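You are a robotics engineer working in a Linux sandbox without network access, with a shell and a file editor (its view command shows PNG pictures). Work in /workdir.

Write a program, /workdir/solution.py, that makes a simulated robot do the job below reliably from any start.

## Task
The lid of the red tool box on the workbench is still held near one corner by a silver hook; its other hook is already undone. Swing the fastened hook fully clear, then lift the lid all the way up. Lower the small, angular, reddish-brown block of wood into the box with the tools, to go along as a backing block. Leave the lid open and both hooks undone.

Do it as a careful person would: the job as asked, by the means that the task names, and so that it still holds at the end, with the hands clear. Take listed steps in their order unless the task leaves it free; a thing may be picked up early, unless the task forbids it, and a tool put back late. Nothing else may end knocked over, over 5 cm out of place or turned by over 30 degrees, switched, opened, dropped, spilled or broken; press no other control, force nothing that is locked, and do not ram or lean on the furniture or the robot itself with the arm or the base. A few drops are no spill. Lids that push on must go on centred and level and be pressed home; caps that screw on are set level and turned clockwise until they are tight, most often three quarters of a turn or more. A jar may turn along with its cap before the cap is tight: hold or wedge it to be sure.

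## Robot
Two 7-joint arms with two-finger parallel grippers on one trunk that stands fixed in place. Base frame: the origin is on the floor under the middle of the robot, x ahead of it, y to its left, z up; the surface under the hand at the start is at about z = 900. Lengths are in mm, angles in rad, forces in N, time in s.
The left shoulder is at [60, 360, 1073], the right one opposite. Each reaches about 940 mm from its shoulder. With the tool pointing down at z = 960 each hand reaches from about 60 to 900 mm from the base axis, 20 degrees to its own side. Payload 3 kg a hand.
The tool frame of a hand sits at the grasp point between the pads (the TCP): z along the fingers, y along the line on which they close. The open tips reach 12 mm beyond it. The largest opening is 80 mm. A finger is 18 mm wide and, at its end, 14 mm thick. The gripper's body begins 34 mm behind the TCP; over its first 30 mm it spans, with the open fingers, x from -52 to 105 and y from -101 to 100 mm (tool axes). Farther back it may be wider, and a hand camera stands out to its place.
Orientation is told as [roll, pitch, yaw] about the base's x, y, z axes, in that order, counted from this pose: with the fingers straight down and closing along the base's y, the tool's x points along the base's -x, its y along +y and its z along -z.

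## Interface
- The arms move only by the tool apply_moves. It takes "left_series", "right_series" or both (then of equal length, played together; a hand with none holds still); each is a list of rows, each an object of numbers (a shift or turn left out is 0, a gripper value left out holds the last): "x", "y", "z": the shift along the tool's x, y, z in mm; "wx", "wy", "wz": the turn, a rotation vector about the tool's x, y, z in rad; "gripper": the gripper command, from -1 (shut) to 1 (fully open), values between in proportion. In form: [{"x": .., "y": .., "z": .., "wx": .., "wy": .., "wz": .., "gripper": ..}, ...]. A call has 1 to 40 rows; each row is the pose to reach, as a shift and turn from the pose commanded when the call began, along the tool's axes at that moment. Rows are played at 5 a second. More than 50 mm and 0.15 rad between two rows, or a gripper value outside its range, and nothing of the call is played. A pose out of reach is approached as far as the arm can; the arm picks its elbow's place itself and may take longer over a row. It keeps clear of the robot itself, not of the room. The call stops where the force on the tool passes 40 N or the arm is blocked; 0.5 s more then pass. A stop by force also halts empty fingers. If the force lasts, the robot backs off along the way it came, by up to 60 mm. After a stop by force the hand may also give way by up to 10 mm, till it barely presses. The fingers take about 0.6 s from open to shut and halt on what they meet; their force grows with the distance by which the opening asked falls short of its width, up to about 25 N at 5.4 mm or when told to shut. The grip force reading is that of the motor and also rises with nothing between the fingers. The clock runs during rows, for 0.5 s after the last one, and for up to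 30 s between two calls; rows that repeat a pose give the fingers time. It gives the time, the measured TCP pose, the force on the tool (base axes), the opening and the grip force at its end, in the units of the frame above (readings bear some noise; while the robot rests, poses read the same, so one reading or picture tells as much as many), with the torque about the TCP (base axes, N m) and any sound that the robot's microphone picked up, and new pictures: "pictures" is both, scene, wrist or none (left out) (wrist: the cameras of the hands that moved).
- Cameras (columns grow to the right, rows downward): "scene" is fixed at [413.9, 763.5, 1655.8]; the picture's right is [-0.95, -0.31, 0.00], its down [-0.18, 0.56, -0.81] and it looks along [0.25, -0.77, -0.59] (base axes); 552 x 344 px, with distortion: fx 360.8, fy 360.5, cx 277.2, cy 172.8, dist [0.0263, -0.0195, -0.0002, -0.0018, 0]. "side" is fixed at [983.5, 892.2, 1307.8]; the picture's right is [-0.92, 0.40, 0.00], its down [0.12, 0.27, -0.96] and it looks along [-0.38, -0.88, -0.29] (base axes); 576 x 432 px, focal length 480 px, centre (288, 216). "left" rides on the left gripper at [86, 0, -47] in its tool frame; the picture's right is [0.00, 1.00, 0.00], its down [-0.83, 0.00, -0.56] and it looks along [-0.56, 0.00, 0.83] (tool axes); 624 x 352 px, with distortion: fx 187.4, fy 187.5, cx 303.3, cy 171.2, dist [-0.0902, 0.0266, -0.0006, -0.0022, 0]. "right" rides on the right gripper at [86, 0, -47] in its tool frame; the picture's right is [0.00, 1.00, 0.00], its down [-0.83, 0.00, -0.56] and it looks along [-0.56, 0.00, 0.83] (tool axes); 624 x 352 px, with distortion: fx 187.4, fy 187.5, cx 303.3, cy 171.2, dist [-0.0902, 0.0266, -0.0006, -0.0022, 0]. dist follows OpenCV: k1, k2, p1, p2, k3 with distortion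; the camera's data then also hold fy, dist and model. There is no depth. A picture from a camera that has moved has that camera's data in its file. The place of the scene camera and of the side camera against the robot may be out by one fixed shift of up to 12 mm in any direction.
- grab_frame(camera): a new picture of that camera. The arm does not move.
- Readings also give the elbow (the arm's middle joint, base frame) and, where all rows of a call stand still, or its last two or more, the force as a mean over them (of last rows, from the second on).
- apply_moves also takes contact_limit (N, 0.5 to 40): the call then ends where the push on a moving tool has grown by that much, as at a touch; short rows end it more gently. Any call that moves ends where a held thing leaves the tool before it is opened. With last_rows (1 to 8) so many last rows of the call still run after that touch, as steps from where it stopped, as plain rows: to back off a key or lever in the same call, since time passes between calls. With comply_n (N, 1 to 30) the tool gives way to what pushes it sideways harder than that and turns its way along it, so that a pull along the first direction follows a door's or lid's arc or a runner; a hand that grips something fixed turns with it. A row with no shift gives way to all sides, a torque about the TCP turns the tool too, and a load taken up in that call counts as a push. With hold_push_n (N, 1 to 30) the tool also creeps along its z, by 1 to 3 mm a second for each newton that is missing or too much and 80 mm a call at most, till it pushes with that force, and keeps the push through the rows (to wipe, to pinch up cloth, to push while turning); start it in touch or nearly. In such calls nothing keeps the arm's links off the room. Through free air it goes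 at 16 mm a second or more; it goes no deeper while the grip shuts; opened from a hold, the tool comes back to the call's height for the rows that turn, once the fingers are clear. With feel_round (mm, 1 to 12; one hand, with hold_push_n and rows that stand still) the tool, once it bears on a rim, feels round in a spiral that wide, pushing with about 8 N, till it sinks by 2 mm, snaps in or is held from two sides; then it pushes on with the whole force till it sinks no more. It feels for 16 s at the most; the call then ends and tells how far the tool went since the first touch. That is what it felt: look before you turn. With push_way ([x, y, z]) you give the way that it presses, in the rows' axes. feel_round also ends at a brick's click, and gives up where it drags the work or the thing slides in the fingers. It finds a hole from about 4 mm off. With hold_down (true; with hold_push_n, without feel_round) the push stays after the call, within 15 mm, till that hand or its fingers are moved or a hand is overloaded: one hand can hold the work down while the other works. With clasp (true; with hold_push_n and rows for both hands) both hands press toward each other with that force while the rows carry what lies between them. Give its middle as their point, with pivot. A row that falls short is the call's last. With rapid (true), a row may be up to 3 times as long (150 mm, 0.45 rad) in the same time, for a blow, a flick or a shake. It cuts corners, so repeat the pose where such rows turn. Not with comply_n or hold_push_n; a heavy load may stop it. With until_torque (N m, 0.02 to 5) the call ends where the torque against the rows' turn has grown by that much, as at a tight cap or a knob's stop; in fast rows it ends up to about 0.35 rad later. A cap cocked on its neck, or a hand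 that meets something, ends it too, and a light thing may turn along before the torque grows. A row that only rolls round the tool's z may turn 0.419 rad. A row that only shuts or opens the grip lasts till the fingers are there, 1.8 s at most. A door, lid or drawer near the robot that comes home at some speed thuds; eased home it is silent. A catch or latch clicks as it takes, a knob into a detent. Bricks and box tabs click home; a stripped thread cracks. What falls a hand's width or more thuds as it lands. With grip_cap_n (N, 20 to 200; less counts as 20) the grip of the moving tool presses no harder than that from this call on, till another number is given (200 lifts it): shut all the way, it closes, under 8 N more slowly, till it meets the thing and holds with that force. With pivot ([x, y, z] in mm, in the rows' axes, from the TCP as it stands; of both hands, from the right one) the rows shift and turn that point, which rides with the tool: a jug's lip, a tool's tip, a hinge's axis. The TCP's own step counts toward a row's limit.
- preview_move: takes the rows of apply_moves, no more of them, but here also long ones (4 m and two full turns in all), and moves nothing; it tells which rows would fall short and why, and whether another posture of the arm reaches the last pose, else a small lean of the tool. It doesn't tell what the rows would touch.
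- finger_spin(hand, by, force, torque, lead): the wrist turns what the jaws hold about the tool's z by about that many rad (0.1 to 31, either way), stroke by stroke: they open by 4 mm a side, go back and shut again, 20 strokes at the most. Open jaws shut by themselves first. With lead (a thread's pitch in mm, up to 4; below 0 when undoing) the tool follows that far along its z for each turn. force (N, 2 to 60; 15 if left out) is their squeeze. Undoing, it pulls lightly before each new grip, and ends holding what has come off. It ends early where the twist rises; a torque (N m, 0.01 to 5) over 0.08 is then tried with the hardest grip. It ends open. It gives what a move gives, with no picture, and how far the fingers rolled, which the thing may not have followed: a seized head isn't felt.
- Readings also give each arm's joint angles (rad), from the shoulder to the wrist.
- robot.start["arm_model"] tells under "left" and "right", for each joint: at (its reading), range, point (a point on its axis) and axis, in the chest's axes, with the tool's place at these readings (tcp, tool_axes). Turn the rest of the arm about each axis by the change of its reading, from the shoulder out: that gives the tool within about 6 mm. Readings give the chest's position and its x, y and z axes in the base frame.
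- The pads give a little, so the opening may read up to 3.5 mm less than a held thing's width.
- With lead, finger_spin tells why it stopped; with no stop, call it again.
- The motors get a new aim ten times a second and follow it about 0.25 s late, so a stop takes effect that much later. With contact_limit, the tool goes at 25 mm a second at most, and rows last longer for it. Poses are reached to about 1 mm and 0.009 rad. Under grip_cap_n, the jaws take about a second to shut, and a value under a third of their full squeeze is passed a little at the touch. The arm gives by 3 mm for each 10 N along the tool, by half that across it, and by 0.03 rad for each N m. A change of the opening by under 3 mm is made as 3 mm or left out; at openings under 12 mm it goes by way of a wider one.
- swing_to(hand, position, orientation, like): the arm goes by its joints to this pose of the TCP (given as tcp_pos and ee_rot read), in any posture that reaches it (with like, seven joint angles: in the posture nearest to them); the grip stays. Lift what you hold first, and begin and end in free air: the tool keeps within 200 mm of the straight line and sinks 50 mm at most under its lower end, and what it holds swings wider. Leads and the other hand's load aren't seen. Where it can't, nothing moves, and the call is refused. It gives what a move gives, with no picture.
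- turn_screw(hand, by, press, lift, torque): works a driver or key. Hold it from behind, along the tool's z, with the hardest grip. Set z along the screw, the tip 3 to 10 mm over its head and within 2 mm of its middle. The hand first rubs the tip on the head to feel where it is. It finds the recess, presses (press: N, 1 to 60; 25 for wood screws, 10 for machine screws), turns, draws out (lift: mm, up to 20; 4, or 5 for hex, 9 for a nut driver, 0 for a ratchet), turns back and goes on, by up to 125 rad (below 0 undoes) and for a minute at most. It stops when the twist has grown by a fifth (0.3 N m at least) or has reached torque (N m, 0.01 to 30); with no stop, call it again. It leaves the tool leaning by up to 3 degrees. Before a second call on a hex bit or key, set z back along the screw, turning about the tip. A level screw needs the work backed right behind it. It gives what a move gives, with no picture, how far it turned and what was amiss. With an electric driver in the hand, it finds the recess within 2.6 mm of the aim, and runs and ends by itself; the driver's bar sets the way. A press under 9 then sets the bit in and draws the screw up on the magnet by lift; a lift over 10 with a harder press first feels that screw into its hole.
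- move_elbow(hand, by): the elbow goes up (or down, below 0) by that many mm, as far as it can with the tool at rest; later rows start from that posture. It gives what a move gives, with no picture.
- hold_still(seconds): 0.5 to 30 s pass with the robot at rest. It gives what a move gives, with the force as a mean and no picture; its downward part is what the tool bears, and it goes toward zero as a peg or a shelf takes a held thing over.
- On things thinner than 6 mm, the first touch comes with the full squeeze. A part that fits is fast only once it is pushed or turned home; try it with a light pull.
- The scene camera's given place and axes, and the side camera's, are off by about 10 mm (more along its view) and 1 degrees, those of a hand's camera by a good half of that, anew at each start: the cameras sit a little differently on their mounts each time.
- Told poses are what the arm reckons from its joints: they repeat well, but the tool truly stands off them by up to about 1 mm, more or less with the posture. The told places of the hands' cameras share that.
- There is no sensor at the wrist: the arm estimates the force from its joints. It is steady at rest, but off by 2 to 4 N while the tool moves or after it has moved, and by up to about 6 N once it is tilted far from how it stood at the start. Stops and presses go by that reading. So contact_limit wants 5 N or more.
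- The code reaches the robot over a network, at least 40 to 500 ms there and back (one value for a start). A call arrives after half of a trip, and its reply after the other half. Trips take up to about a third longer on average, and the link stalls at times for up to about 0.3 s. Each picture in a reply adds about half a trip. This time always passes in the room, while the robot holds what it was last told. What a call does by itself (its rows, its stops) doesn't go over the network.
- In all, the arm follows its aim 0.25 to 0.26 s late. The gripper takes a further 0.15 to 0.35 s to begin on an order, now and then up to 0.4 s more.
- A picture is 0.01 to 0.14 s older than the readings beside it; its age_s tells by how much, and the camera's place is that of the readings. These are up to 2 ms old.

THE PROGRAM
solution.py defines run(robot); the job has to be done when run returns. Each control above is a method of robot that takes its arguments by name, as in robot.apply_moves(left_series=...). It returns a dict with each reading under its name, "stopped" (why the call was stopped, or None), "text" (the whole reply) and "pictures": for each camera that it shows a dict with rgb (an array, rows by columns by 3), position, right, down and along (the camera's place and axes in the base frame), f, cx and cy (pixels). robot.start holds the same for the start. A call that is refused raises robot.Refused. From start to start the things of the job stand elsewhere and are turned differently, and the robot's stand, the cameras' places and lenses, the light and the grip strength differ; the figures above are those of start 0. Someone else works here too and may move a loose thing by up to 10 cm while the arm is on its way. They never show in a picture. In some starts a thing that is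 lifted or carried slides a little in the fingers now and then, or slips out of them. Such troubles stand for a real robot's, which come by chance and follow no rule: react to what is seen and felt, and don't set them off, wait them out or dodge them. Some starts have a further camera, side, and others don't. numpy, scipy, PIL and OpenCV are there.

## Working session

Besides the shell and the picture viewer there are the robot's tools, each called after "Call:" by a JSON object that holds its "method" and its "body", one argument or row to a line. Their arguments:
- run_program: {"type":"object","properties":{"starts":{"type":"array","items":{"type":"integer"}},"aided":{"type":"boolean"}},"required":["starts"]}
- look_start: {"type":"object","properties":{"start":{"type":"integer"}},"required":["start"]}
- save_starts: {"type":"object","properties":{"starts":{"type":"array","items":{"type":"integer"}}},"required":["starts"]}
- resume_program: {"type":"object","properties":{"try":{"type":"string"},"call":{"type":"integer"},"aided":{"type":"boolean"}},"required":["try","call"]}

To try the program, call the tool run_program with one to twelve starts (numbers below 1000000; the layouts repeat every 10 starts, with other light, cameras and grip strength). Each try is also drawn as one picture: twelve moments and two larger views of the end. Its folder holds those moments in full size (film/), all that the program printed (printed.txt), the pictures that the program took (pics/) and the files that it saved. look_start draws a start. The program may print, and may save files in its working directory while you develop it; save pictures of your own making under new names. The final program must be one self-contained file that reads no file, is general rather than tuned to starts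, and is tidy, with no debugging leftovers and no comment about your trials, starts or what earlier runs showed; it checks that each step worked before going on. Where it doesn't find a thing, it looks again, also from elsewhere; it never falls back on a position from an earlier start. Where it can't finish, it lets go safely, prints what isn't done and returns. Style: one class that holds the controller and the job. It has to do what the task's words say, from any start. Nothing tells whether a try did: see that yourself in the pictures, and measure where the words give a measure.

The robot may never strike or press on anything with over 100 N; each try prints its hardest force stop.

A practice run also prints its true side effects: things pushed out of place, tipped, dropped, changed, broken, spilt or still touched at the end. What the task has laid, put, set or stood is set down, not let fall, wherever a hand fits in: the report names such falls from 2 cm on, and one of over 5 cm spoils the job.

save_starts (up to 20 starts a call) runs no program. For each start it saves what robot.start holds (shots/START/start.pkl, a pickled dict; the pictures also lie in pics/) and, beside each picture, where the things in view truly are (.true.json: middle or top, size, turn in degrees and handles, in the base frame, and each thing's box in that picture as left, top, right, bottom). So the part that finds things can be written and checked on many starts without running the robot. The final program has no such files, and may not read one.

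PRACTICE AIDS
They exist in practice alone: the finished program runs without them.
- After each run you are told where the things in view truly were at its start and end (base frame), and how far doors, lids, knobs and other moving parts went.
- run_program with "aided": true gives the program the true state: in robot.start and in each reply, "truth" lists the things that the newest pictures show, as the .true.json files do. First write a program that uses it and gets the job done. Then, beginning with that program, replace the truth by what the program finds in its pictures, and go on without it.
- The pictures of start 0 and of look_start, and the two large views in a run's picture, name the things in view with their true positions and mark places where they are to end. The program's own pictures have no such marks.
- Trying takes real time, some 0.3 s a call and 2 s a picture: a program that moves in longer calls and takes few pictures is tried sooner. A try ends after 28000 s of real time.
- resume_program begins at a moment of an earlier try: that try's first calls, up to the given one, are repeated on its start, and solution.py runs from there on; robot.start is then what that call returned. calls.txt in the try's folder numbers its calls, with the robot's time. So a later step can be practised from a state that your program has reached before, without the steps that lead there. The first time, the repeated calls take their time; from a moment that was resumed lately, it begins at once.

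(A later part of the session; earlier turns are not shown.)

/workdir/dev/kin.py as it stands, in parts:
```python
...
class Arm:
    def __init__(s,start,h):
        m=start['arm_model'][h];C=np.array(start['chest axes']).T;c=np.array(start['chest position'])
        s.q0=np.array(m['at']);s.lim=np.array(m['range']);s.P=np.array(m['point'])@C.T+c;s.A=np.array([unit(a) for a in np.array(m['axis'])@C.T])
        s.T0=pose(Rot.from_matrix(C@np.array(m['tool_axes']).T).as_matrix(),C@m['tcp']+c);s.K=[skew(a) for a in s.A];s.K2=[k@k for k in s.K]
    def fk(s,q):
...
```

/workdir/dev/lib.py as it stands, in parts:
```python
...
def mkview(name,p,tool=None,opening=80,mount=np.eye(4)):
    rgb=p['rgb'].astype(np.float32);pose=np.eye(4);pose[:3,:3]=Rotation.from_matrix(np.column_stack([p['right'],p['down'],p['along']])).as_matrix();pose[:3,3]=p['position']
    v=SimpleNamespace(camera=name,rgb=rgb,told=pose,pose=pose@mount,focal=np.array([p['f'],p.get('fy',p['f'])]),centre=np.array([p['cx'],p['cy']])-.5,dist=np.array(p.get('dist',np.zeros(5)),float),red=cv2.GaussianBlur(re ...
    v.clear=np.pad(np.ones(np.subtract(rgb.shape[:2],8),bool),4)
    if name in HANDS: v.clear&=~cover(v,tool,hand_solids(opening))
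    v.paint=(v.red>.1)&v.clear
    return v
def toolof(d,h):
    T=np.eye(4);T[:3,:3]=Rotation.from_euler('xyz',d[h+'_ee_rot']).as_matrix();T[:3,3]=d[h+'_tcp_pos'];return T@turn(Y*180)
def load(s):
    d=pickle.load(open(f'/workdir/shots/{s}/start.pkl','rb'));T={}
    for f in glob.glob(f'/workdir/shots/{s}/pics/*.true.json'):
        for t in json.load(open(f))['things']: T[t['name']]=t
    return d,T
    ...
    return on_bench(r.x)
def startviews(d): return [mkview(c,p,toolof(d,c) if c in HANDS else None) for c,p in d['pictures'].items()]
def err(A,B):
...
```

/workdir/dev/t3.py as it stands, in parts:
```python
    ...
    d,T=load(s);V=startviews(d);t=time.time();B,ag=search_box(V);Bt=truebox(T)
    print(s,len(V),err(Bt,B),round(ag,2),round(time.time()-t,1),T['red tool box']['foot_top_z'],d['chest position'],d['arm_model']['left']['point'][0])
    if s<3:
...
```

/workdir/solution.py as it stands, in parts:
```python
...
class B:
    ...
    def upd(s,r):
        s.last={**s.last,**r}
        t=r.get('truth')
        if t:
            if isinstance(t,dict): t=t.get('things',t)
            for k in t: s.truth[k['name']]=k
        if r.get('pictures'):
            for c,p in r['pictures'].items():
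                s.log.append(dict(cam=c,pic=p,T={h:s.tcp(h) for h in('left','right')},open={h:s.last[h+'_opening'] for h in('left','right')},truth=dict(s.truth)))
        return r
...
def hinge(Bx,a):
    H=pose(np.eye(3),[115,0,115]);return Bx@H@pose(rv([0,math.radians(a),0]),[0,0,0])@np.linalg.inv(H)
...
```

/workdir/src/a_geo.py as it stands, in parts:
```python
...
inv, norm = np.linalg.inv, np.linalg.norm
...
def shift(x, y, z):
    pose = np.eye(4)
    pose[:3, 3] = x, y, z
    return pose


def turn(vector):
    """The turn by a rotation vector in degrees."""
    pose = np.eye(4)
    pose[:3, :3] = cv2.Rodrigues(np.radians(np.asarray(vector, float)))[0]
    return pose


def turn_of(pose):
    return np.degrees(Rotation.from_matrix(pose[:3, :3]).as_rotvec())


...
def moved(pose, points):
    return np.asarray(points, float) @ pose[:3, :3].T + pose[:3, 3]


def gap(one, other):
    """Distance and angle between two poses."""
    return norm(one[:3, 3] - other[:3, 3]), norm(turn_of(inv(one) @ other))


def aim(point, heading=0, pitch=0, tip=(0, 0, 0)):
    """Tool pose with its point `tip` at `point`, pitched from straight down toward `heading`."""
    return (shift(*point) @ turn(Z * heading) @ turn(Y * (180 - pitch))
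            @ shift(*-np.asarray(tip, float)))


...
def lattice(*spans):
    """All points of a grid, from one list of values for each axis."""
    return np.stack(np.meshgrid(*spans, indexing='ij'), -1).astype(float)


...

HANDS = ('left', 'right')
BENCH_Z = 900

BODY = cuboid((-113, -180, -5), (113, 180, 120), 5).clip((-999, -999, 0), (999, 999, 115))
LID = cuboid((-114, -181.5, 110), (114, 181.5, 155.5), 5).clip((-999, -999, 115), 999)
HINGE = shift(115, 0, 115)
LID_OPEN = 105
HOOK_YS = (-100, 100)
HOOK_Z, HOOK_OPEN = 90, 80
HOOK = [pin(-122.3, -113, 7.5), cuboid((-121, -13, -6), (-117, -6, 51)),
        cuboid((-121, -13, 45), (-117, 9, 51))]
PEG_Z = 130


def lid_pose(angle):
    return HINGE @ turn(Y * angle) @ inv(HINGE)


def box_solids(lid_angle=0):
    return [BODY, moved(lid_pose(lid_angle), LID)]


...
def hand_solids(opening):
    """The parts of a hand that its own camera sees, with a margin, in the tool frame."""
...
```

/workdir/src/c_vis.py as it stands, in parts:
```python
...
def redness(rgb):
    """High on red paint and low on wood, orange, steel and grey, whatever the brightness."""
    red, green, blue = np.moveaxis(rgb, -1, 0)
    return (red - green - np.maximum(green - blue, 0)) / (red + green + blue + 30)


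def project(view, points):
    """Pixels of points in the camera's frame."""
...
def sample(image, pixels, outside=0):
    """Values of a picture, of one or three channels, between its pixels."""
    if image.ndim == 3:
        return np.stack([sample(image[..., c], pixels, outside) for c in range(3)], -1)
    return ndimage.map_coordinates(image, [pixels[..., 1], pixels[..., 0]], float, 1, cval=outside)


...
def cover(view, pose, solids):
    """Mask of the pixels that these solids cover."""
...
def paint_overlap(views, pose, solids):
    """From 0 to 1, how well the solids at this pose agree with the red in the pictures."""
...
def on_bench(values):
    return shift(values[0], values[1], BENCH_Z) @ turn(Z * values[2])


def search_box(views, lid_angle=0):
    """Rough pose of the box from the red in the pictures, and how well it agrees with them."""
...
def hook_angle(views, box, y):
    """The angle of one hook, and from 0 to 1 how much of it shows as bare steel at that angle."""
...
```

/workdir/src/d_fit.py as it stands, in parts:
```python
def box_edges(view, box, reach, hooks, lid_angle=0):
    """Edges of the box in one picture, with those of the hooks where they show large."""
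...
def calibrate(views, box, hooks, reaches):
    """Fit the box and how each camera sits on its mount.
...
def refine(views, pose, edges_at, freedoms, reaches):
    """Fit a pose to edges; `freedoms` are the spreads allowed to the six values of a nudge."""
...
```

View /tmp/m1.png

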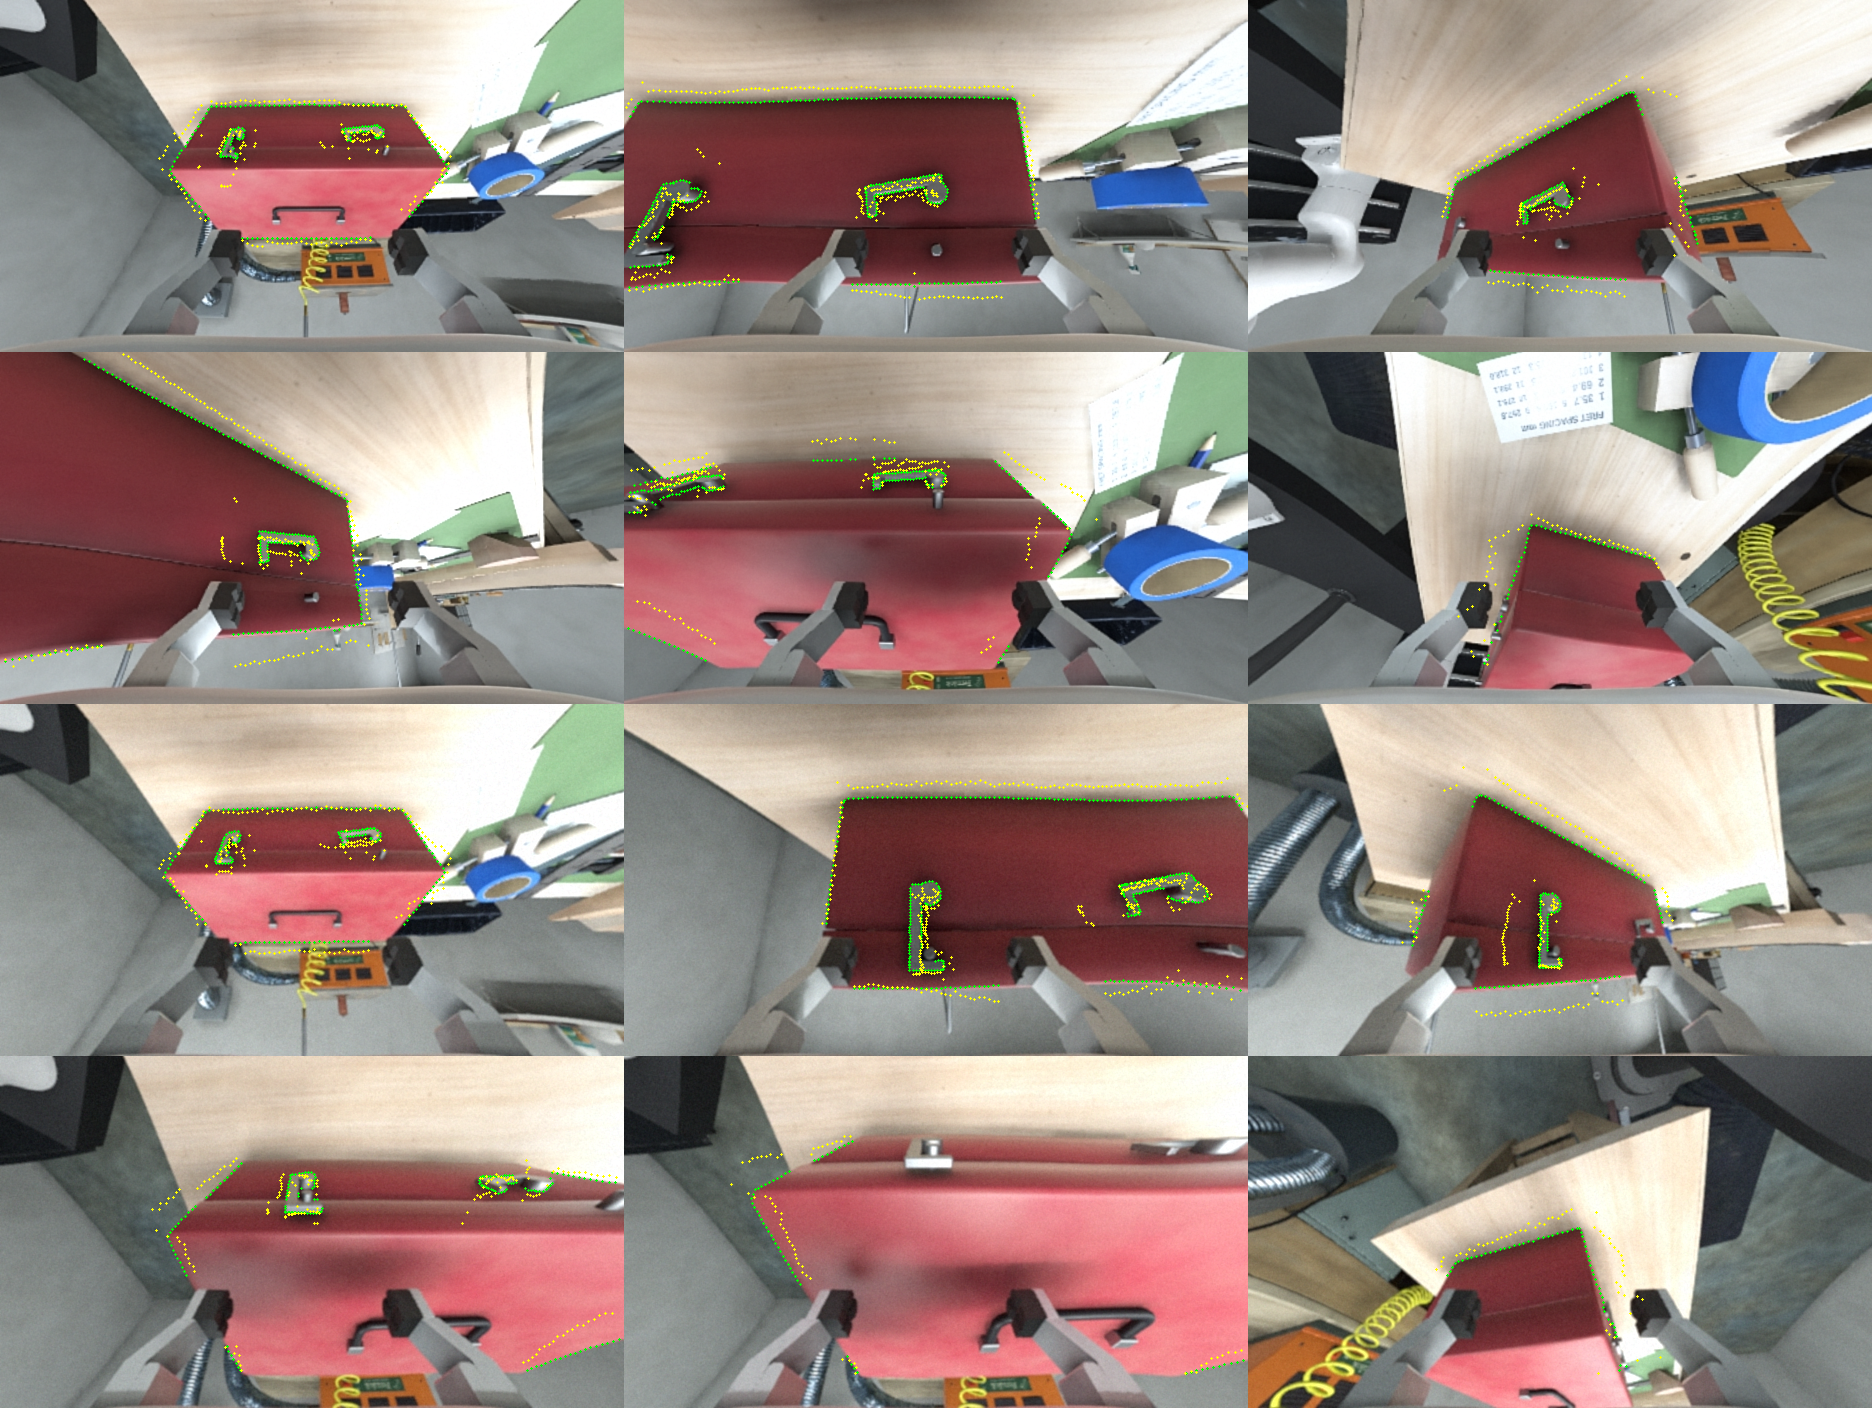

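```bash
cd /workdir/src; cat >> a_geo.py <<'E'
E
python3 - <<'E'
p='/workdir/src/a_geo.py';s=open(p).read()
s=s.replace('''HANDS = ('left', 'right')
BENCH_Z = 900
''','''HANDS = ('left', 'right')
BENCH_Z = 900
WRIST = (88, 207)
FULL_STRETCH = 712
FINGER_CORNER = (-9, 0, 12)
FINGER_END = (0, 0, 9.5)
HAND = np.vstack([
    lattice(np.linspace(-52, 105, 8), np.linspace(-101, 101, 9), np.linspace(-114, -34, 9)).reshape(-1, 3),
    lattice((-9, 9), (-56, 56), (-20, -4, 12)).reshape(-1, 3)])
''')
s=s.replace('''PEG_Z = 130
''','''PEG_X, PEG_Z = -121.7, 130
INSIDE = np.array([110, 177])
FLOOR_Z, RIM_Z = 4, 115

BLOCK_TOP = np.array([(x, y, 61) for x, y in [
    (-47.5, 23.2), (5, 28.8), (8, 27.4), (44.3, 10.8), (47, -11), (33.4, -27.8), (8, -26.3),
    (-5.8, -25.5), (-20, -17.5), (-30, -9.5), (-38, -1), (-44, 8.5), (-46.5, 16)]])
BLOCK_UNDERSIDE = np.array([(x, y, max(0, (x - 8) / 0.88)) for x, y, _ in BLOCK_TOP])
BLOCK = np.vstack([BLOCK_TOP, BLOCK_UNDERSIDE])
BLOCK_MIDDLE = np.array([-4, 2, 34])
''')
open(p,'w').write(s)
E
cat > d_plan.py <<'E'
# ---------------------------------------------------------------- holding and placing the block

def foot_of(block):
    """The unturned frame under the block's middle, level with its lowest point."""
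    return shift(*moved(block, BLOCK_MIDDLE)[:2], moved(block, BLOCK)[:, 2].min())


def depth_inside(planes, points, way):
    """How far a convex solid reaches from each point along `way`, and the face that is met."""
    slope = planes[:, :3] @ way
    facing = planes[slope > 1e-6]
    depths = -(points @ facing[:, :3].T + facing[:, 3]) / slope[slope > 1e-6]
    return depths.min(-1), facing[depths.argmin(-1), :3]


def grips_on(shape):
    """Grips from above on two opposite faces, as tool poses in the frame of the shape's foot."""
    planes = ConvexHull(shape).equations
    grips = []
    for heading in range(0, 360, 5):
        way = turn(Z * heading)[:3, 1]
        options = []
        for offset, depth in itertools.product((0, -4, 4, -9, 9), (15, 22)):
            point = np.cross(way, Z) * offset + Z * (shape[:, 2].max() - depth)
            (ahead, first), (behind, second) = (depth_inside(planes, point, w) for w in (way, -way))
            slant = math.degrees(math.acos(min(first @ way, -second @ way, 1)))
            if slant < 24 and 25 < ahead + behind < 66:
                cost = (slant / 14) ** 2 + (offset / 9) ** 2 + (depth - 15) / 14
                options.append((cost, ahead + behind, tuple(point + way * (ahead - behind) / 2)))
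        if options:
            cost, width, point = min(options)
            for pitch in range(-25, 26, 5):
                tool = aim(point, heading, pitch)
                in_hand = moved(inv(tool), shape)
                if (in_hand[:, 2] - 0.5 * np.maximum(abs(in_hand[:, 0]) - 30, 0) * -1).min() > -31 \
                        and moved(tool, HAND)[:, 2].min() > 15:
                    grips.append(SimpleNamespace(tool=tool, heading=heading, width=width,
                                                 cost=cost + (pitch / 25) ** 2))
    return grips


def places_in_box(shape, grip, tools):
    """Places for a held shape on the box's floor, as costs and poses of its foot in the box frame.

    `tools` maps what lies on the floor, one cell to the mm.
    """
    planes = ConvexHull(shape).equations
    under = lattice(np.arange(-56, 57, 6), np.arange(-56, 57, 6), [0]).reshape(-1, 3)
    low, high = -depth_inside(planes, under, -Z)[0], depth_inside(planes, under, Z)[0]
    flank = (under @ planes[:, :3].T + planes[:, 3])[:, abs(planes[:, 2]) <= 1e-6]
    weights = (1 - low / 25).clip(0, 1) * (low < high) * (flank < 0).all(1)
    under, weights = under[weights > 0], weights[weights > 0] / weights.sum()
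    places = []
    for heading in (0, 90, 180, 270):
        turned = shift(0, 0, FLOOR_Z) @ turn(Z * (heading - grip.heading))
        hand = moved(turned @ grip.tool, HAND)
        bulk = np.vstack([hand[hand[:, 2] < RIM_Z + 12], moved(turned, shape)])[:, :2]
        first, last = -INSIDE - bulk.min(0), INSIDE - bulk.max(0)
        if (last - first).min() < 10 or hand[:-12, 2].min() < 42:
            continue
        spots = lattice(*(np.linspace(a + 4, b - 4, int((b - a) / 3)) for a, b in zip(first, last))).reshape(-1, 2)
        cells = np.round(spots[:, None] + moved(turned, under)[:, :2] + INSIDE).astype(int)
        room = np.minimum(spots - first, last - spots)
        costs = 40 * tools[cells[..., 0], cells[..., 1]] @ weights + ((9 - room).clip(0) ** 2).sum(1) / 25
        for part in (spots[:, 1] < 0, spots[:, 1] >= 0):
            best = np.flatnonzero(part)[costs[part].argmin()]
            places.append((costs[best], shift(*spots[best], 0) @ turned))
    return places


def room_to_box(box, points):
    """The least distance of these points from the outside of the open box and of its lid."""
    def outside(points, low, high):
        return norm(np.maximum(np.maximum(low - points, points - high), 0), axis=1).min()

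    return min(outside(moved(inv(box), points), np.array([-124, -181, -99]), np.array([116, 181, RIM_Z])),
               outside(moved(inv(box @ lid_pose(LID_OPEN)), points), LID.min(0) - 11 * X, LID.max(0)))


def level_map(view, pose, points):
    """Colours at points given in the frame `pose`, and which of the points are in the picture."""
    seen = moved(inv(view.pose) @ pose, points)
    pixels = project(view, seen)
    return sample(view.rgb, pixels), (sample(view.clear, pixels) > 0.99) & (seen[..., 2] > 0), pixels


E
cat > e_job.py <<'E'
# ---------------------------------------------------------------- the job

class ToolBoxJob:
    """Works the two arms; a step that can't be done raises RuntimeError with the reason."""

    def __init__(self, robot):
        self.robot = robot
        self.now = dict(robot.start)
        self.mounts = {}
        self.box = None
        self.hooks = {}
        self.lid_angle = 0
        self.shoulder, self.wrist_middle, self.home = {}, {}, {}
        for hand in HANDS:
            arm = robot.start['arm_model'][hand]
            self.shoulder[hand] = np.add(self.now['chest position'], arm['point'][0])
            sense = -np.sign(np.dot(arm['axis'][6], arm['tool_axes'][2]))
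            self.wrist_middle[hand] = sense * math.degrees(np.mean(arm['range'][6]))
            self.home[hand] = aim(self.shoulder[hand] + (270, 0, 260))

    # ------------------------------------------------------------ moving

    def tool(self, hand):
        rotation = Rotation.from_euler('xyz', self.now[hand + '_ee_rot']).as_rotvec()
        return shift(*self.now[hand + '_tcp_pos']) @ turn(np.degrees(rotation)) @ turn(Y * 180)

    def azimuth(self, hand, point):
        away = np.subtract(point[:2], self.shoulder[hand][:2])
        return math.degrees(math.atan2(away[1], away[0]))

    def roll(self, hand, tool):
        """How far the wrist is rolled from the middle of its range at this pose."""
        heading = math.degrees(math.atan2(-tool[0, 1], tool[1, 1]))
        return (heading - self.azimuth(hand, tool[:3, 3]) - self.wrist_middle[hand] + 180) % 360 - 180

    def stretch(self, hand, tool):
        """The distance from the shoulder to the wrist at this pose."""
        x, y, z = (self.shoulder[hand] - tool[:3, 3]) @ tool[:3, :3]
        return math.hypot(math.hypot(x, y) - WRIST[0], z + WRIST[1])

    def strain(self, hand, *tools):
        """A cost that grows toward the ends of the arm's range and is endless beyond them."""
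        stretch = max(self.stretch(hand, tool) for tool in tools)
        roll = max(abs(self.roll(hand, tool)) for tool in tools)
        if stretch > FULL_STRETCH or stretch < 280 or roll > 152:
            return math.inf
        return max(0, (stretch - FULL_STRETCH + 20) / 14) ** 2 + max(0, (roll - 125) / 27) ** 2

    def drawn_in(self, hand, tool, stretch=FULL_STRETCH - 4):
        """The pose, shifted level toward the shoulder as far as the arm needs it."""
        step = turn(Z * self.azimuth(hand, tool[:3, 3]))[:3, 0] * -2
        for _ in range(200):
            if self.stretch(hand, tool) <= stretch:
                break
            tool = shift(*step) @ tool
        return tool

    def path(self, hand, start, poses, step):
        """Poses at most `step` apart through the given ones, turning the way the wrist allows."""
        path = []
        for end in poses:
            swing = (self.roll(hand, end) + self.azimuth(hand, end[:3, 3])
                     - self.roll(hand, start) - self.azimuth(hand, start[:3, 3]))
            tilt = turn_of(inv(start) @ turn(Z * -swing) @ end)
            way = end[:3, 3] - start[:3, 3]
            count = math.ceil(max(norm(way) / step, (abs(swing) + norm(tilt)) / min(7.5, step / 3), 1e-3))
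            for share in np.arange(1, count + 1) / count:
                pose = turn(Z * swing * share) @ start @ turn(tilt * share)
                pose[:3, 3] = start[:3, 3] + way * share
                path.append(pose)
            start = end
        return path

    def play(self, hand, path, opening=None, **options):
        """Play the poses as rows; true if nothing stopped them."""
        start = self.tool(hand)
        for first in range(0, len(path), 40):
            rows = []
            for pose in path[first:first + 40]:
                local = inv(start) @ pose
                values = [*local[:3, 3], *np.radians(turn_of(local))]
                rows.append(dict(zip(('x', 'y', 'z', 'wx', 'wy', 'wz'), map(float, values))))
                if opening is not None:
                    rows[-1]['gripper'] = float(np.clip(opening / 40 - 1, -1, 1))
            self.now.update(self.robot.apply_moves(**{hand + '_series': rows}, **options))
            if self.now['stopped']:
                return False
            start = pose
        return True

    def move(self, hand, *poses, step=20, **options):
        """Go in straight lines through the poses; true if nothing stopped the hand."""
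        return self.play(hand, self.path(hand, self.tool(hand), poses, step), **options)

    def travel(self, hand, *poses, step=35, **options):
        """Go through free air, as near to the poses as the arm reaches."""
        path = [self.drawn_in(hand, pose) for pose in self.path(hand, self.tool(hand), poses, step)]
        return self.play(hand, path + path[-1:], **options)

    def set_fingers(self, hand, opening):
        self.play(hand, [self.tool(hand)], opening)
        return self.now[hand + '_opening']

    def park(self, hand):
        """Lift the hand clear of everything and bring it back in front of its shoulder."""
        tool, home = self.tool(hand), self.home[hand]
        if gap(tool, home)[0] > 5:
            self.travel(hand, shift(0, 0, max(0, home[2, 3] - 60 - tool[2, 3])) @ tool, home)

    # ------------------------------------------------------------ seeing

    def view(self, camera, picture):
        rgb = picture['rgb'].astype(np.float32)
        told = shift(*picture['position'])
        axes = np.column_stack([picture['right'], picture['down'], picture['along']])
        told[:3, :3] = Rotation.from_matrix(axes).as_matrix()
        view = SimpleNamespace(
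            camera=camera, rgb=rgb, told=told, pose=told @ self.mounts.get(camera, np.eye(4)),
            focal=np.array([picture['f'], picture.get('fy', picture['f'])]),
            centre=np.array([picture['cx'], picture['cy']]) - 0.5,
            dist=np.array(picture.get('dist', np.zeros(5)), float),
            red=cv2.GaussianBlur(redness(rgb), (0, 0), 0.7),
            clear=np.pad(np.ones(np.subtract(rgb.shape[:2], 8), bool), 4))
        if camera in HANDS:
            view.clear &= ~cover(view, self.tool(camera), hand_solids(self.now[camera + '_opening']))
        view.paint = (view.red > 0.1) & view.clear
        return view

    def look(self, camera):
        reply = self.robot.grab_frame(camera=camera)
        self.now.update(reply)
        return self.view(camera, reply['pictures'][camera])

    def look_around(self):
        return [self.look(camera) for camera in self.robot.start['pictures'] if camera not in HANDS]

    def look_at(self, hand, point, heading, pitch, distance):
        """A picture of the point from the hand's camera, taken about that far from it."""
        ahead = np.array([86, 0, -47]) + distance * np.array([-0.45, 0, 0.89])
        self.travel(hand, self.drawn_in(hand, aim(point, heading, pitch, ahead), FULL_STRETCH - 15))
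        return self.look(hand)

    # ------------------------------------------------------------ the box

    def box_heading(self):
        return turn_of(self.box)[2]

    def find_box(self, views):
        """Find the box roughly, looking again from other places if need be."""
        for hand, heading in [(None, 0), ('right', 30), ('left', -30), ('right', -10), ('left', 10)]:
            if hand:
                self.travel(hand, shift(150, 0, 0) @ self.home[hand] @ turn(Z * -heading) @ turn(Y * -10))
                views = [self.look(hand)]
                self.park(hand)
                views += self.look_around()
            box, agreement = search_box(views, self.lid_angle)
            if agreement > 0.6:
                if not self.lid_angle and box[:2, 0] @ box[:2, 3] < 0:
                    box = box @ turn(Z * 180)
                self.box = box
                return
        raise RuntimeError('the tool box was not found')

    def survey(self):
        """Look at the shut box from several sides, to measure it, its hooks and the cameras."""
        stations = {'left': [(-50, 5, 430), (-15, 35, 400), (30, 10, 430)],
                    'right': [(75, 0, 430), (40, 15, 400), (0, 10, 400), (10, 40, 360)]}
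        self.find_box([self.view(*item) for item in self.robot.start['pictures'].items()])
        for _ in range(4):
            views = []
            for hand, other in (HANDS, HANDS[::-1]):
                self.park(other)
                if hand == 'right':
                    views += self.look_around()
                views += [self.look_at(hand, moved(self.box, (0, 0, 100)), self.box_heading() + heading, pitch, far)
                          for heading, pitch, far in stations[hand]]
            box, mounts, shares = calibrate(views, self.box, {}, (24, 12, 6, 3))
            hooks = {y: hook_angle(views, box, y) for y in HOOK_YS}
            if min(share for view, share in zip(views, shares) if view.camera in HANDS) > 0.5:
                if min(seen for _, seen in hooks.values()) < 0.5:
                    raise RuntimeError('the hooks of the tool box were not found')
                self.hooks = {y: angle for y, (angle, _) in hooks.items()}
                self.box, self.mounts, _ = calibrate(views, box, self.hooks, (3, 2))
                return
            self.find_box([self.look('right')] + self.look_around())
        raise RuntimeError('the pictures of the tool box do not agree')

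    def follow_box(self, view):
        """Measure the box anew in a picture; true if it stands where it was thought to."""
        def edges_at(view, pose, reach):
            return box_edges(view, pose, reach, self.hooks, self.lid_angle)

        box, _ = refine([view], self.box, edges_at, np.array([5, 5, 0, 0, 0, 1]), (8, 4, 2))
        distance, angle = gap(box, self.box)
        self.box = box
        return distance < 2.5 and angle < 1

    def stand_before(self, hand, local, opening):
        """Bring the tool to a pose in the box frame and make sure that the box is still there."""
        for _ in range(4):
            self.travel(hand, self.box @ local, opening=opening)
            if self.follow_box(self.look(hand)):
                return
        raise RuntimeError('the tool box does not stand still')

    def undo_hook(self, y, hand='right'):
        """Push the hook's shank sideways and then down with the corner of the shut fingers."""
        def corner(x, side, z):
            return aim((x, y + side, z), 0, 50, FINGER_CORNER)

        depth = -116
        for _ in range(5):
            self.stand_before(hand, corner(-150, 15, 110), 0)
            stroke = [(15, 110), (-16, 110), (-24, 102), (-24, 92)]
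            self.move(hand, *(self.box @ corner(depth, *point) for point in stroke), step=3, contact_limit=6)
            stopped_at = moved(inv(self.box) @ self.tool(hand), FINGER_CORNER)
            self.move(hand, shift(*self.box[:3, 0] * -35) @ self.tool(hand))
            angle, seen = hook_angle([self.look(hand)], self.box, y)
            if seen > 0.5:
                self.hooks[y] = angle
            if self.hooks[y] > HOOK_OPEN - 6:
                return
            depth += -1.5 if stopped_at[2] > 104 else 1.5
        raise RuntimeError('a hook did not swing clear')

    def open_lid(self, hand='right'):
        """Pinch the peg that the hook held and carry it round the hinge."""
        y = HOOK_YS[0]

        def pinch(angle, pitch, back=0):
            slant = math.radians(pitch + angle - 90)
            clear = 9 * abs(math.sin(slant)) + 2.5 * math.cos(slant) - 6.67
            return lid_pose(angle) @ aim((PEG_X - max(clear, 0) - back, y, PEG_Z), 0, pitch + angle, FINGER_END)

        for attempt in range(4):
            self.stand_before(hand, pinch(0, 60, 28), 24)
            self.move(hand, self.box @ pinch(0, 60), step=4, contact_limit=6)
            if 4 < self.set_fingers(hand, 0) < 10:
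                top = LID_OPEN - 1
                last = next((pitch for pitch in range(15, 45, 5)
                             if self.stretch(hand, self.box @ pinch(top, pitch)) < FULL_STRETCH - 15), 45)
                self.play(hand, [self.box @ pinch(top * share, 60 + (last - 60) * share)
                                 for share in (1 - np.cos(np.linspace(0, math.pi, 41)[1:])) / 2])
            self.set_fingers(hand, 24)
            self.travel(hand, self.tool(hand) @ shift(0, 0, -40), step=20)
            self.travel(hand, self.box @ aim((-130, -60, 400), 0, 5), opening=80)
            view = self.look(hand)
            self.lid_angle = max(range(0, LID_OPEN + 1, 5),
                                 key=lambda angle: paint_overlap([view], self.box, box_solids(angle)))
            if self.lid_angle == LID_OPEN:
                self.follow_box(view)
                return
        raise RuntimeError('the lid did not come all the way up')

    def map_tools(self, hand='right'):
        """Which cells of the box's floor, one to the mm, are taken by something."""
        view = self.look_at(hand, moved(self.box, (0, 0, FLOOR_Z)), self.box_heading(), -15, 340)
        cells = lattice(*(np.arange(-half, half + 1) for half in INSIDE), [FLOOR_Z + 4])[:, :, 0]
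        colours, seen, _ = level_map(view, self.box, cells)
        return ndimage.binary_opening(seen & (redness(colours) < 0.05), iterations=1).astype(float)

    def free_spots(self, hand='left'):
        """Costs and places of bare patches of the bench beside the box."""
        middle = moved(self.box, (-200, 120, 0))
        view = self.look_at(hand, middle, self.azimuth(hand, middle), -10, 430)
        cells = lattice(np.arange(-480, 200, 4), np.arange(-300, 500, 4), [0])[:, :, 0]
        colours, seen, pixels = level_map(view, self.box, cells)
        seen &= sample(cover(view, self.box, box_solids(self.lid_angle)), pixels) == 0
        red, green, blue = np.moveaxis(colours, -1, 0)
        beside = seen & (abs(cells[..., :2]) < (160, 230)).all(-1)
        bare = (seen & (red > 0.6 * np.percentile(red[beside], 75)) & (red > green - 10)
                & (red > blue - 12) & (redness(colours) < 0.04))
        room = 4 * ndimage.distance_transform_edt(np.pad(bare, 1))[1:-1, 1:-1]
        return [(max(0, (100 - space) / 35) ** 2, moved(self.box, cell))
                for space, cell in zip(room[::5, ::5].ravel(), cells[::5, ::5].reshape(-1, 3)) if space > 55]

    # ------------------------------------------------------------ the block

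    def in_box(self, block):
        middle = moved(inv(self.box) @ block, BLOCK_MIDDLE)
        return (abs(middle[:2]) < INSIDE).all() and middle[2] < RIM_Z

    def bench_cost(self, hand, tool):
        """The cost of working at this pose on the bench beside the box."""
        cost = self.strain(hand, tool, tool @ shift(0, 0, -45))
        if cost < math.inf:
            room = room_to_box(self.box, moved(tool, HAND))
            cost += max(0, (45 - room) / 25) ** 2 if room > 18 else math.inf
        return cost

    def plan(self, block, tools, spots, detour):
        """The next carry: into the box, or to a bare spot from which the block goes in better."""
        foot = foot_of(block)
        shape = moved(inv(foot) @ block, BLOCK)
        grips = grips_on(shape)
        picks, endings = [], []
        for grip in grips:
            places = places_in_box(shape, grip, tools)
            for hand in HANDS:
                picks.append((grip.cost + self.bench_cost(hand, foot @ grip.tool), hand, grip))
                for cost, place in places:
                    tool = self.box @ place @ grip.tool
                    cost += self.strain(hand, tool, shift(0, 0, RIM_Z + 20) @ tool)
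                    endings.append((cost, hand, grip, self.box @ place))
        picks, endings = (sorted((o for o in options if o[0] < math.inf), key=lambda o: o[0] + o[2].cost * (options is endings))
                          for options in (picks, endings))
        plans = [(cost + more, hand, grip, place) for cost, hand, grip in picks
                 for more, other, same, place in endings if other == hand and same is grip]
        for (cost, point), angle in itertools.product(sorted(spots, key=lambda s: s[0])[:40], range(0, 360, 20)):
            if picks and endings and cost + detour + picks[0][0] < min([p[0] for p in plans], default=math.inf):
                place = shift(*point) @ turn(Z * angle)
                cost += detour + min(more + grip.cost + self.bench_cost(hand, place @ grip.tool)
                                     for more, hand, grip, _ in endings[:12])
                if cost < math.inf:
                    plans += [(cost + more + self.bench_cost(hand, place @ grip.tool), hand, grip, place)
                              for more, hand, grip in picks[:6]]
        cost, hand, grip, place = min(plans, key=lambda p: p[0], default=(math.inf, None, None, None))
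        if cost == math.inf:
            raise RuntimeError('no hand can take the block from where it lies')
        return SimpleNamespace(hand=hand, width=grip.width, cost=cost, held=inv(foot @ grip.tool) @ block,
                               target=place @ inv(foot) @ block)

    def pick(self, block, plan):
        """Take the block and lift it a little; true if it is in the hand."""
        hand = plan.hand
        self.park(HANDS[hand == 'left'])
        for back in (90, 45):
            above = block @ inv(plan.held) @ shift(0, 0, -back)
            if back == 90:
                self.travel(hand, shift(0, 0, 70) @ above, opening=80)
            self.travel(hand, above, step=20)
            block = self.follow_block(self.look(hand), block)
            if block is None:
                return False
        tool = block @ inv(plan.held)
        if self.move(hand, tool, step=5, contact_limit=7) and abs(self.set_fingers(hand, 0) - plan.width) < 8:
            return True
        self.set_fingers(hand, 80)
        self.move(hand, self.tool(hand) @ shift(0, 0, -60))
        return False

    def holds(self, plan):
        return self.now[plan.hand + '_opening'] > plan.width - 15

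    def carry(self, plan):
        """Bring the block over its place; true if it is still in the hand."""
        hand = plan.hand
        start, end = self.tool(hand), plan.target @ inv(plan.held)
        bulk = np.vstack([HAND, moved(plan.held, BLOCK)])
        entry = shift(*self.box[:3, 0] * -50) if self.in_box(plan.target) else np.eye(4)
        for height in (50, 80, 110, RIM_Z + 25):
            up = shift(0, 0, height)
            route = [up @ start, up @ entry @ end, up @ end]
            path = [self.drawn_in(hand, pose) for pose in self.path(hand, route[0], route[1:], 20)]
            if min(room_to_box(self.box, moved(pose, bulk)) for pose in path) > 20:
                break
        self.travel(hand, route[0], step=15)
        self.look(hand)
        if self.holds(plan):
            self.travel(hand, *route[1:], step=25)
        return self.holds(plan)

    def set_down(self, plan):
        """Lower the block till it stands, let go and draw the hand straight up."""
        hand = plan.hand
        self.look(hand)
        tool = plan.target @ inv(plan.held)
        self.move(hand, shift(0, 0, 15) @ tool, step=5, contact_limit=7)
        self.look(hand)
        for _ in range(3):
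            height = self.tool(hand)[2, 3]
            self.move(hand, shift(0, 0, -5) @ tool, step=2, contact_limit=5)
            if height - self.tool(hand)[2, 3] < 1.5 or self.tool(hand)[2, 3] < tool[2, 3] + 2:
                break
        block = self.tool(hand) @ plan.held
        self.set_fingers(hand, plan.width + 18)
        self.look(hand)
        self.travel(hand, shift(0, 0, 110) @ self.tool(hand), step=15)
        self.look(hand)
        return block

    def stow_block(self):
        tools = self.map_tools()
        self.park('right')
        spots = self.free_spots()
        block = None
        for attempt in range(10):
            block = self.find_block(block)
            if self.in_box(block):
                return
            plan = self.plan(block, tools, spots, 3 + 2 * attempt)
            if self.pick(block, plan) and self.carry(plan):
                block = self.set_down(plan)
        raise RuntimeError('the block could not be brought into the box')

    def run(self):
        try:
            self.survey()
            for y in HOOK_YS:
                if self.hooks[y] < HOOK_OPEN - 10:
                    self.undo_hook(y)
            self.open_lid()
            self.stow_block()
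        except RuntimeError as trouble:
            print('Not done:', trouble)
        for hand in HANDS:
            self.park(hand)


def run(robot):
    ToolBoxJob(robot).run()
E
cat > ../dev/dbg.py <<'E'


import pickle, time, traceback
np.set_printoptions(precision=1,suppress=True,linewidth=170)
class Spy:
    def __init__(s,robot):
        s.r=robot;s.start=robot.start;s.Refused=robot.Refused;s.truth={};s.n=0;s.note(robot.start)
    def note(s,r):
        for k in r.get('truth') or []: s.truth[k['name']]=k
    def __getattr__(s,name):
        def call(**k):
            r=getattr(s.r,name)(**k);s.n+=1;s.note(r)
            if name=='apply_moves':
                h='left' if 'left_series' in k else 'right'
                ex=[l[:150] for l in r['text'].split('\n') if not l.startswith(('left_','right_','clock','chest','left joints','right joints'))]
                print(f" [{s.n}] {r['clock']} {h} n={len(k[h+'_series'])} p{np.array(r[h+'_tcp_pos'])} F{np.array(r[h+'_ft_force'])} op {r[h+'_opening']} q{np.round(r[h+'_joint angles'],1)}",*ex)
            return r
        return call
def truebox(T):
    L=[('right tool box hook','pivot',(-119,-99.8)),('left tool box hook','pivot',(-119,99.8)),('red tool box lid','pivot',(115,0)),('red tool box','centre',(0,0))]
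    L=[(np.array(T[n][k][:2]),np.array([*l,0])) for n,k,l in L if n in T]
    b=T['red tool box'];r=least_squares(lambda p:np.concatenate([moved(on_bench(p),l)[:2]-w for w,l in L]),[*b['centre'][:2],b['yaw']])
    return on_bench(r.x)
def err(A,B):
    E=inv(A)@B;return np.r_[E[:3,3],turn_of(E)]
class Dev(ToolBoxJob):
    log=[];stage='start'
    def view(s,camera,picture):
        s.log.append(dict(cam=camera,pic=picture,tool=s.tool(camera) if camera in HANDS else None,opening=s.now.get(camera+'_opening'),truth=dict(s.robot.truth),stage=s.stage,n=s.robot.n,mounts=dict(s.mounts),box=s.box,tools={h:s.tool(h) for h in HANDS}))
        return super().view(camera,picture)
def wrap(name):
    f=getattr(Dev,name)
    def g(s,*a,**k):
        old=s.stage;s.stage=name;t=time.process_time();print('>',name);r=f(s,*a,**k);s.stage=old
        T=s.robot.truth;msg=''
        if name in('survey','follow_box','find_box') and 'red tool box' in T: msg=f'box err {err(truebox(T),s.box)}'
        if name=='survey': msg+=f" hooks {s.hooks} "+str({c:np.r_[m[:3,3],turn_of(m)] for c,m in s.mounts.items()})
        if name in('undo_hook','open_lid'): msg=f"{s.hooks} {s.lid_angle} "+str({k[:14]:v.get('now') for k,v in T.items() if 'now' in v})
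        if name=='plan': msg=f'{r.hand} cost {r.cost:.2f} w {r.width:.1f} held {err(np.eye(4),inv(r.held))} target(box) {err(s.box,r.target)}'
        if name in('find_block','follow_block','follow_held','set_down'): msg=f"{None if r is None else err(np.eye(4),r)} truth {T.get('mahogany offcut')}"
        if isinstance(r,(bool,np.bool_)): msg+=f' -> {r}'
        print('<',name,f'({time.process_time()-t:.1f}s)',msg);return r
    setattr(Dev,name,g)
#EXTRA
for _n in 'find_box survey follow_box undo_hook open_lid map_tools free_spots find_block follow_block follow_held plan pick carry set_down final_check'.split():
    if hasattr(Dev,_n): wrap(_n)
def run(robot):
    job=Dev(Spy(robot))
    try: job.run()
    except Exception: traceback.print_exc();print(traceback.format_exc())
    pickle.dump(job.log,open('log.pkl','wb'))
E
cat > ../dev/aid.py <<'E'
def _tb(s):
    b=s.robot.truth['mahogany offcut']
    if b['tilt']>8: print(b);raise RuntimeError('tilted')
    return shift(*b['centre'][:2],b['foot_top_z'][0])@turn(Z*b['yaw'])
def _find(s,near):
    s.look_around();b=_tb(s);p=b[:3,3]+Z*30
    hand='left' if not s.in_box(b) and (near is None or s.now['right_tcp_pos'][2]>1300) else min(HANDS,key=lambda h:s.now[h+'_tcp_pos'][2])
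    if s.in_box(b):
        s.travel(hand,shift(0,0,60)@s.tool(hand),opening=80);s.look(hand);return b
    for h in (-35,30): s.look_at(hand,p,s.azimuth(hand,p)+h,5,260)
    return _tb(s)
def _follow(s,view,block):
    b=_tb(s);return b if gap(b,block)[0]<10 and gap(b,block)[1]<10 else None
Dev.find_block=_find;Dev.follow_block=_follow
E
cat > ../dev/build.sh <<'E'
#!/bin/bash
# build.sh final | dev [extra.py]
cd /workdir; cat src/[a-e]_*.py > solution.py
if [ "$1" = dev ]; then python3 - "$2" <<'P'
import sys
s=open('/workdir/dev/dbg.py').read()
if sys.argv[1]: s=s.replace('#EXTRA',open(sys.argv[1]).read())
open('/workdir/solution.py','a').write(s)
P
fi
python3 -c "import solution"
E
chmod +x ../dev/build.sh; ../dev/build.sh dev /workdir/dev/aid.py; cd ../dev; cat > t5.py <<'E'
from lib import *
exec(open('/workdir/src/e_job.py').read())
for s in range(10):
    d,T=load(s);j=ToolBoxJob(SimpleNamespace(start=d));j.box=truebox(T);b=T['mahogany offcut'];blk=shift(*b['centre'][:2],902)@turn(Z*b['yaw'])
    tools=np.zeros((221,355));tools[13:69,177+50:177+104]=1;tools[30:54,177-104:177+60]=1;tools[88:122,177-107:177]=1;tools[102:108,177:177+107]=1;tools[141:199,177-121:177+122]=1
    G=lattice(np.arange(300,900,20),np.arange(-300,300,20),[900]).reshape(-1,3);spots=[]
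    for p in G:
        a=(p[0]+p[1])*.707;bb=(p[0]-p[1])*.707;l=moved(inv(j.box),p);r=min(bb-280,700-a,norm(np.maximum(abs(l[:2])-(113,180),0)))
        if r>55: spots.append((max(0,(100-r)/35)**2,p))
    for it in range(3):
        t=time.time();pl=j.plan(blk,tools,spots,3+2*it);tl=blk@inv(pl.held);te=pl.target@inv(pl.held)
        print(s,pl.hand,round(pl.cost,2),'w',round(pl.width,1),'pitch',round(math.degrees(math.asin(-tl[2,0]))),'roll',round(j.roll(pl.hand,tl)),round(j.roll(pl.hand,te)),'st',round(j.stretch(pl.hand,tl)),round(j.stretch(pl.hand,te)),'tcp',moved(inv(j.box),te[:3,3]),err(j.box,pl.target),round(time.time()-t,1),len(spots))
        blk=pl.target
        if j.in_box(blk):break
E
python3 t5.py
```

```text
0 left 4.6 w 53.4 pitch -15 roll -136 -142 st 689 632 tcp [-28.45  22.04  50.  ] [ -32.45   23.16    4.   -180.  ] 7.4 207
1 left 0.94 w 53.4 pitch 5 roll 114 127 st 689 617 tcp [ -1.   118.28  50.  ] [ -2.12 114.28   4.   -90.  ] 5.3 185
2 left 0.95 w 53.5 pitch 10 roll 113 106 st 681 537 tcp [ -0.   124.73  50.  ] [ -1.24 120.88   4.   -94.  ] 3.8 302
3 left 4.13 w 53.0 pitch -10 roll -122 96 st 683 577 tcp [ -27.51 -364.51   46.  ] [ -23.97 -361.32    0.     88.44] 5.7 204
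3 right 0.92 w 53.5 pitch 10 roll 122 -49 st 260 654 tcp [ -1.   121.76  50.  ] [ -2.24 117.91   4.   -94.  ] 4.8 204
4 left 4.11 w 53.0 pitch 5 roll -21 61 st 686 535 tcp [-253.53 -282.25   46.  ] [-248.98 -283.62    0.     29.92] 8.2 302
4 right 1.07 w 53.5 pitch 15 roll 87 -22 st 262 632 tcp [  1.   127.75  50.  ] [ -0.21 123.86   4.   -93.  ] 3.8 302
5 left 5.23 w 53.0 pitch 25 roll 53 -82 st 697 622 tcp [-125.01 -401.65   46.  ] [-120.73 -399.5     0.     72.81] 5.6 227
5 right 1.08 w 53.4 pitch 15 roll 119 -36 st 253 669 tcp [ -1.  123.6  50. ] [ -2.12 119.6    4.   -90.  ] 3.6 227
6 left 3.5 w 53.4 pitch -10 roll -91 -137 st 691 672 tcp [-23.01  22.04  50.  ] [-26.94  23.22   4.   178.  ] 8.3 207
7 left 4.18 w 53.4 pitch -10 roll -128 -141 st 677 667 tcp [-28.74  22.04  50.  ] [ -32.74   23.16    4.   -180.  ] 9.0 269
8 left 4.62 w 53.4 pitch 20 roll 47 -67 st 710 655 tcp [  -0.  -129.5   50. ] [   1.12 -125.5     4.     90.  ] 8.7 187
9 left 0.85 w 53.5 pitch 10 roll -66 129 st 681 549 tcp [ -0.   121.76  50.  ] [ -1.21 117.87   4.   -93.  ] 6.2 270
```

```bash
cd /workdir/src; python3 - <<'E'
p='d_plan.py';s=open(p).read()
a=s.index("                in_hand = moved(inv(tool), shape)");b=s.index("                    grips.append(")
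s=s[:a]+'''                rise = depth_inside(planes, moved(tool, [(-28, 0, 0), (28, 0, 0)]), -tool[:3, 2])[0]
                if rise.max() < 31 and moved(tool, HAND)[:, 2].min() > 15:
'''+s[b:]
a=s.index("def places_in_box");b=s.index("    places = []")
s=s[:a]+'''def underside(shape):
    """Points under the low parts of a shape, and weights that are highest where it stands."""
    planes = ConvexHull(shape).equations
    points = lattice(np.arange(-56, 57, 4), np.arange(-56, 57, 4), np.arange(1, 25, 3)).reshape(-1, 8, 3)
    weights = (points @ planes[:, :3].T + planes[:, 3] < 0).all(-1).sum(1) ** 2
    return points[weights > 0, 0], weights[weights > 0] / weights.sum()


def places_in_box(shape, under, weights, grip, tools):
    """Places for a held shape on the box's floor, as costs and poses of its foot in the box frame.

    `tools` maps what lies on the floor, one cell to the mm.
    """
'''+s[b:]
s=s.replace("costs = 40 * tools","costs = 200 * tools")
open(p,'w').write(s)
p='e_job.py';s=open(p).read()
s=s.replace('''        stretch = max(self.stretch(hand, tool) for tool in tools)
        roll = max(abs(self.roll(hand, tool)) for tool in tools)
        if stretch > FULL_STRETCH or stretch < 280 or roll > 152:
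            return math.inf
        return max(0, (stretch - FULL_STRETCH + 20) / 14) ** 2 + max(0, (roll - 125) / 27) ** 2
''','''        stretch = [self.stretch(hand, tool) for tool in tools]
        roll = max(abs(self.roll(hand, tool)) for tool in tools)
        if max(stretch) > FULL_STRETCH or min(stretch) < 280 or roll > 152:
            return math.inf
        return (max(0, (max(stretch) - FULL_STRETCH + 20) / 14, (420 - min(stretch)) / 70) ** 2
                + max(0, (roll - 125) / 27) ** 2)
''')
s=s.replace('''        picks, endings = [], []
        for grip in grips:
            places = places_in_box(shape, grip, tools)''','''        under, weights = underside(shape)
        picks, endings = [], []
        for grip in grips:
            places = places_in_box(shape, under, weights, grip, tools)''')
s=s.replace('''        for (cost, point), angle in itertools.product(sorted(spots, key=lambda s: s[0])[:40], range(0, 360, 20)):''','''        spots = sorted(((cost + norm(point - foot[:3, 3]) / 400, point) for cost, point in spots), key=lambda s: s[0])
        for (cost, point), angle in itertools.product(spots[:60], range(0, 360, 20)):''')
open(p,'w').write(s)
E
cd ../dev; python3 t5.py; ./build.sh dev /workdir/dev/aid.py
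```

```text
0 left 5.48 w 53.0 pitch 15 roll 19 0 st 694 518 tcp [-217.74  205.16   46.  ] [-221.44  208.2     0.   -173.41] 15.1 207
0 right 1.37 w 53.4 pitch 15 roll -125 -24 st 690 616 tcp [  0.   126.55  50.  ] [ -1.12 122.55   4.   -90.  ] 11.4 207
1 left 1.14 w 53.4 pitch 10 roll 114 127 st 683 617 tcp [  1.   124.73  50.  ] [ -0.12 120.73   4.   -90.  ] 7.4 185
2 left 1.28 w 53.5 pitch 10 roll 108 106 st 678 538 tcp [  1.   124.73  50.  ] [ -0.09 120.69   4.   -89.  ] 6.5 302
3 left 4.86 w 53.0 pitch 10 roll 58 29 st 683 558 tcp [-293.72   82.75   46.  ] [-298.15   80.96    0.   -111.56] 9.9 204
3 right 1.05 w 53.5 pitch 15 roll -88 -49 st 690 643 tcp [ -1.   128.16  50.  ] [ -2.24 124.3    4.   -94.  ] 7.0 204
4 left 4.91 w 53.0 pitch 5 roll -21 -106 st 686 611 tcp [-310.08  235.59   46.  ] [-313.54  232.33    0.    -90.08] 9.1 302
4 right 1.05 w 53.5 pitch 15 roll -43 -22 st 675 632 tcp [  1.   127.75  50.  ] [ -0.21 123.86   4.   -93.  ] 6.2 302
5 left 6.3 w 53.0 pitch 25 roll 53 69 st 697 518 tcp [-277.55  126.11   46.  ] [-280.84  122.62    0.    -87.19] 9.8 227
5 right 1.38 w 53.4 pitch 15 roll -53 -36 st 676 672 tcp [  0.   126.55  50.  ] [ -1.12 122.55   4.   -90.  ] 7.1 227
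6 left 5.86 w 53.4 pitch 10 roll 89 37 st 691 490 tcp [-214.06   96.18   46.  ] [-218.03   97.22    0.   -179.9 ] 9.6 207
6 right 1.45 w 53.4 pitch 15 roll -119 -17 st 601 674 tcp [  0.  127.3  50. ] [ -1.18 123.37   4.   -92.  ] 6.4 207
7 left 4.76 w 53.0 pitch 10 roll 27 40 st 678 583 tcp [-212.82  311.6    46.  ] [-217.58  311.13    0.   -128.32] 9.0 269
7 right 1.01 w 53.4 pitch 15 roll -81 -24 st 690 544 tcp [  1.   126.55  50.  ] [ -0.12 122.55   4.   -90.  ] 6.9 269
8 left 4.92 w 53.6 pitch 20 roll 52 -66 st 710 654 tcp [   0.   -131.51   50.  ] [   1.26 -127.7     4.     85.  ] 7.6 187
9 left 1.57 w 53.5 pitch 10 roll -66 129 st 681 552 tcp [  2.5  124.73  50.  ] [  1.29 120.84   4.   -93.  ] 7.3 270
```

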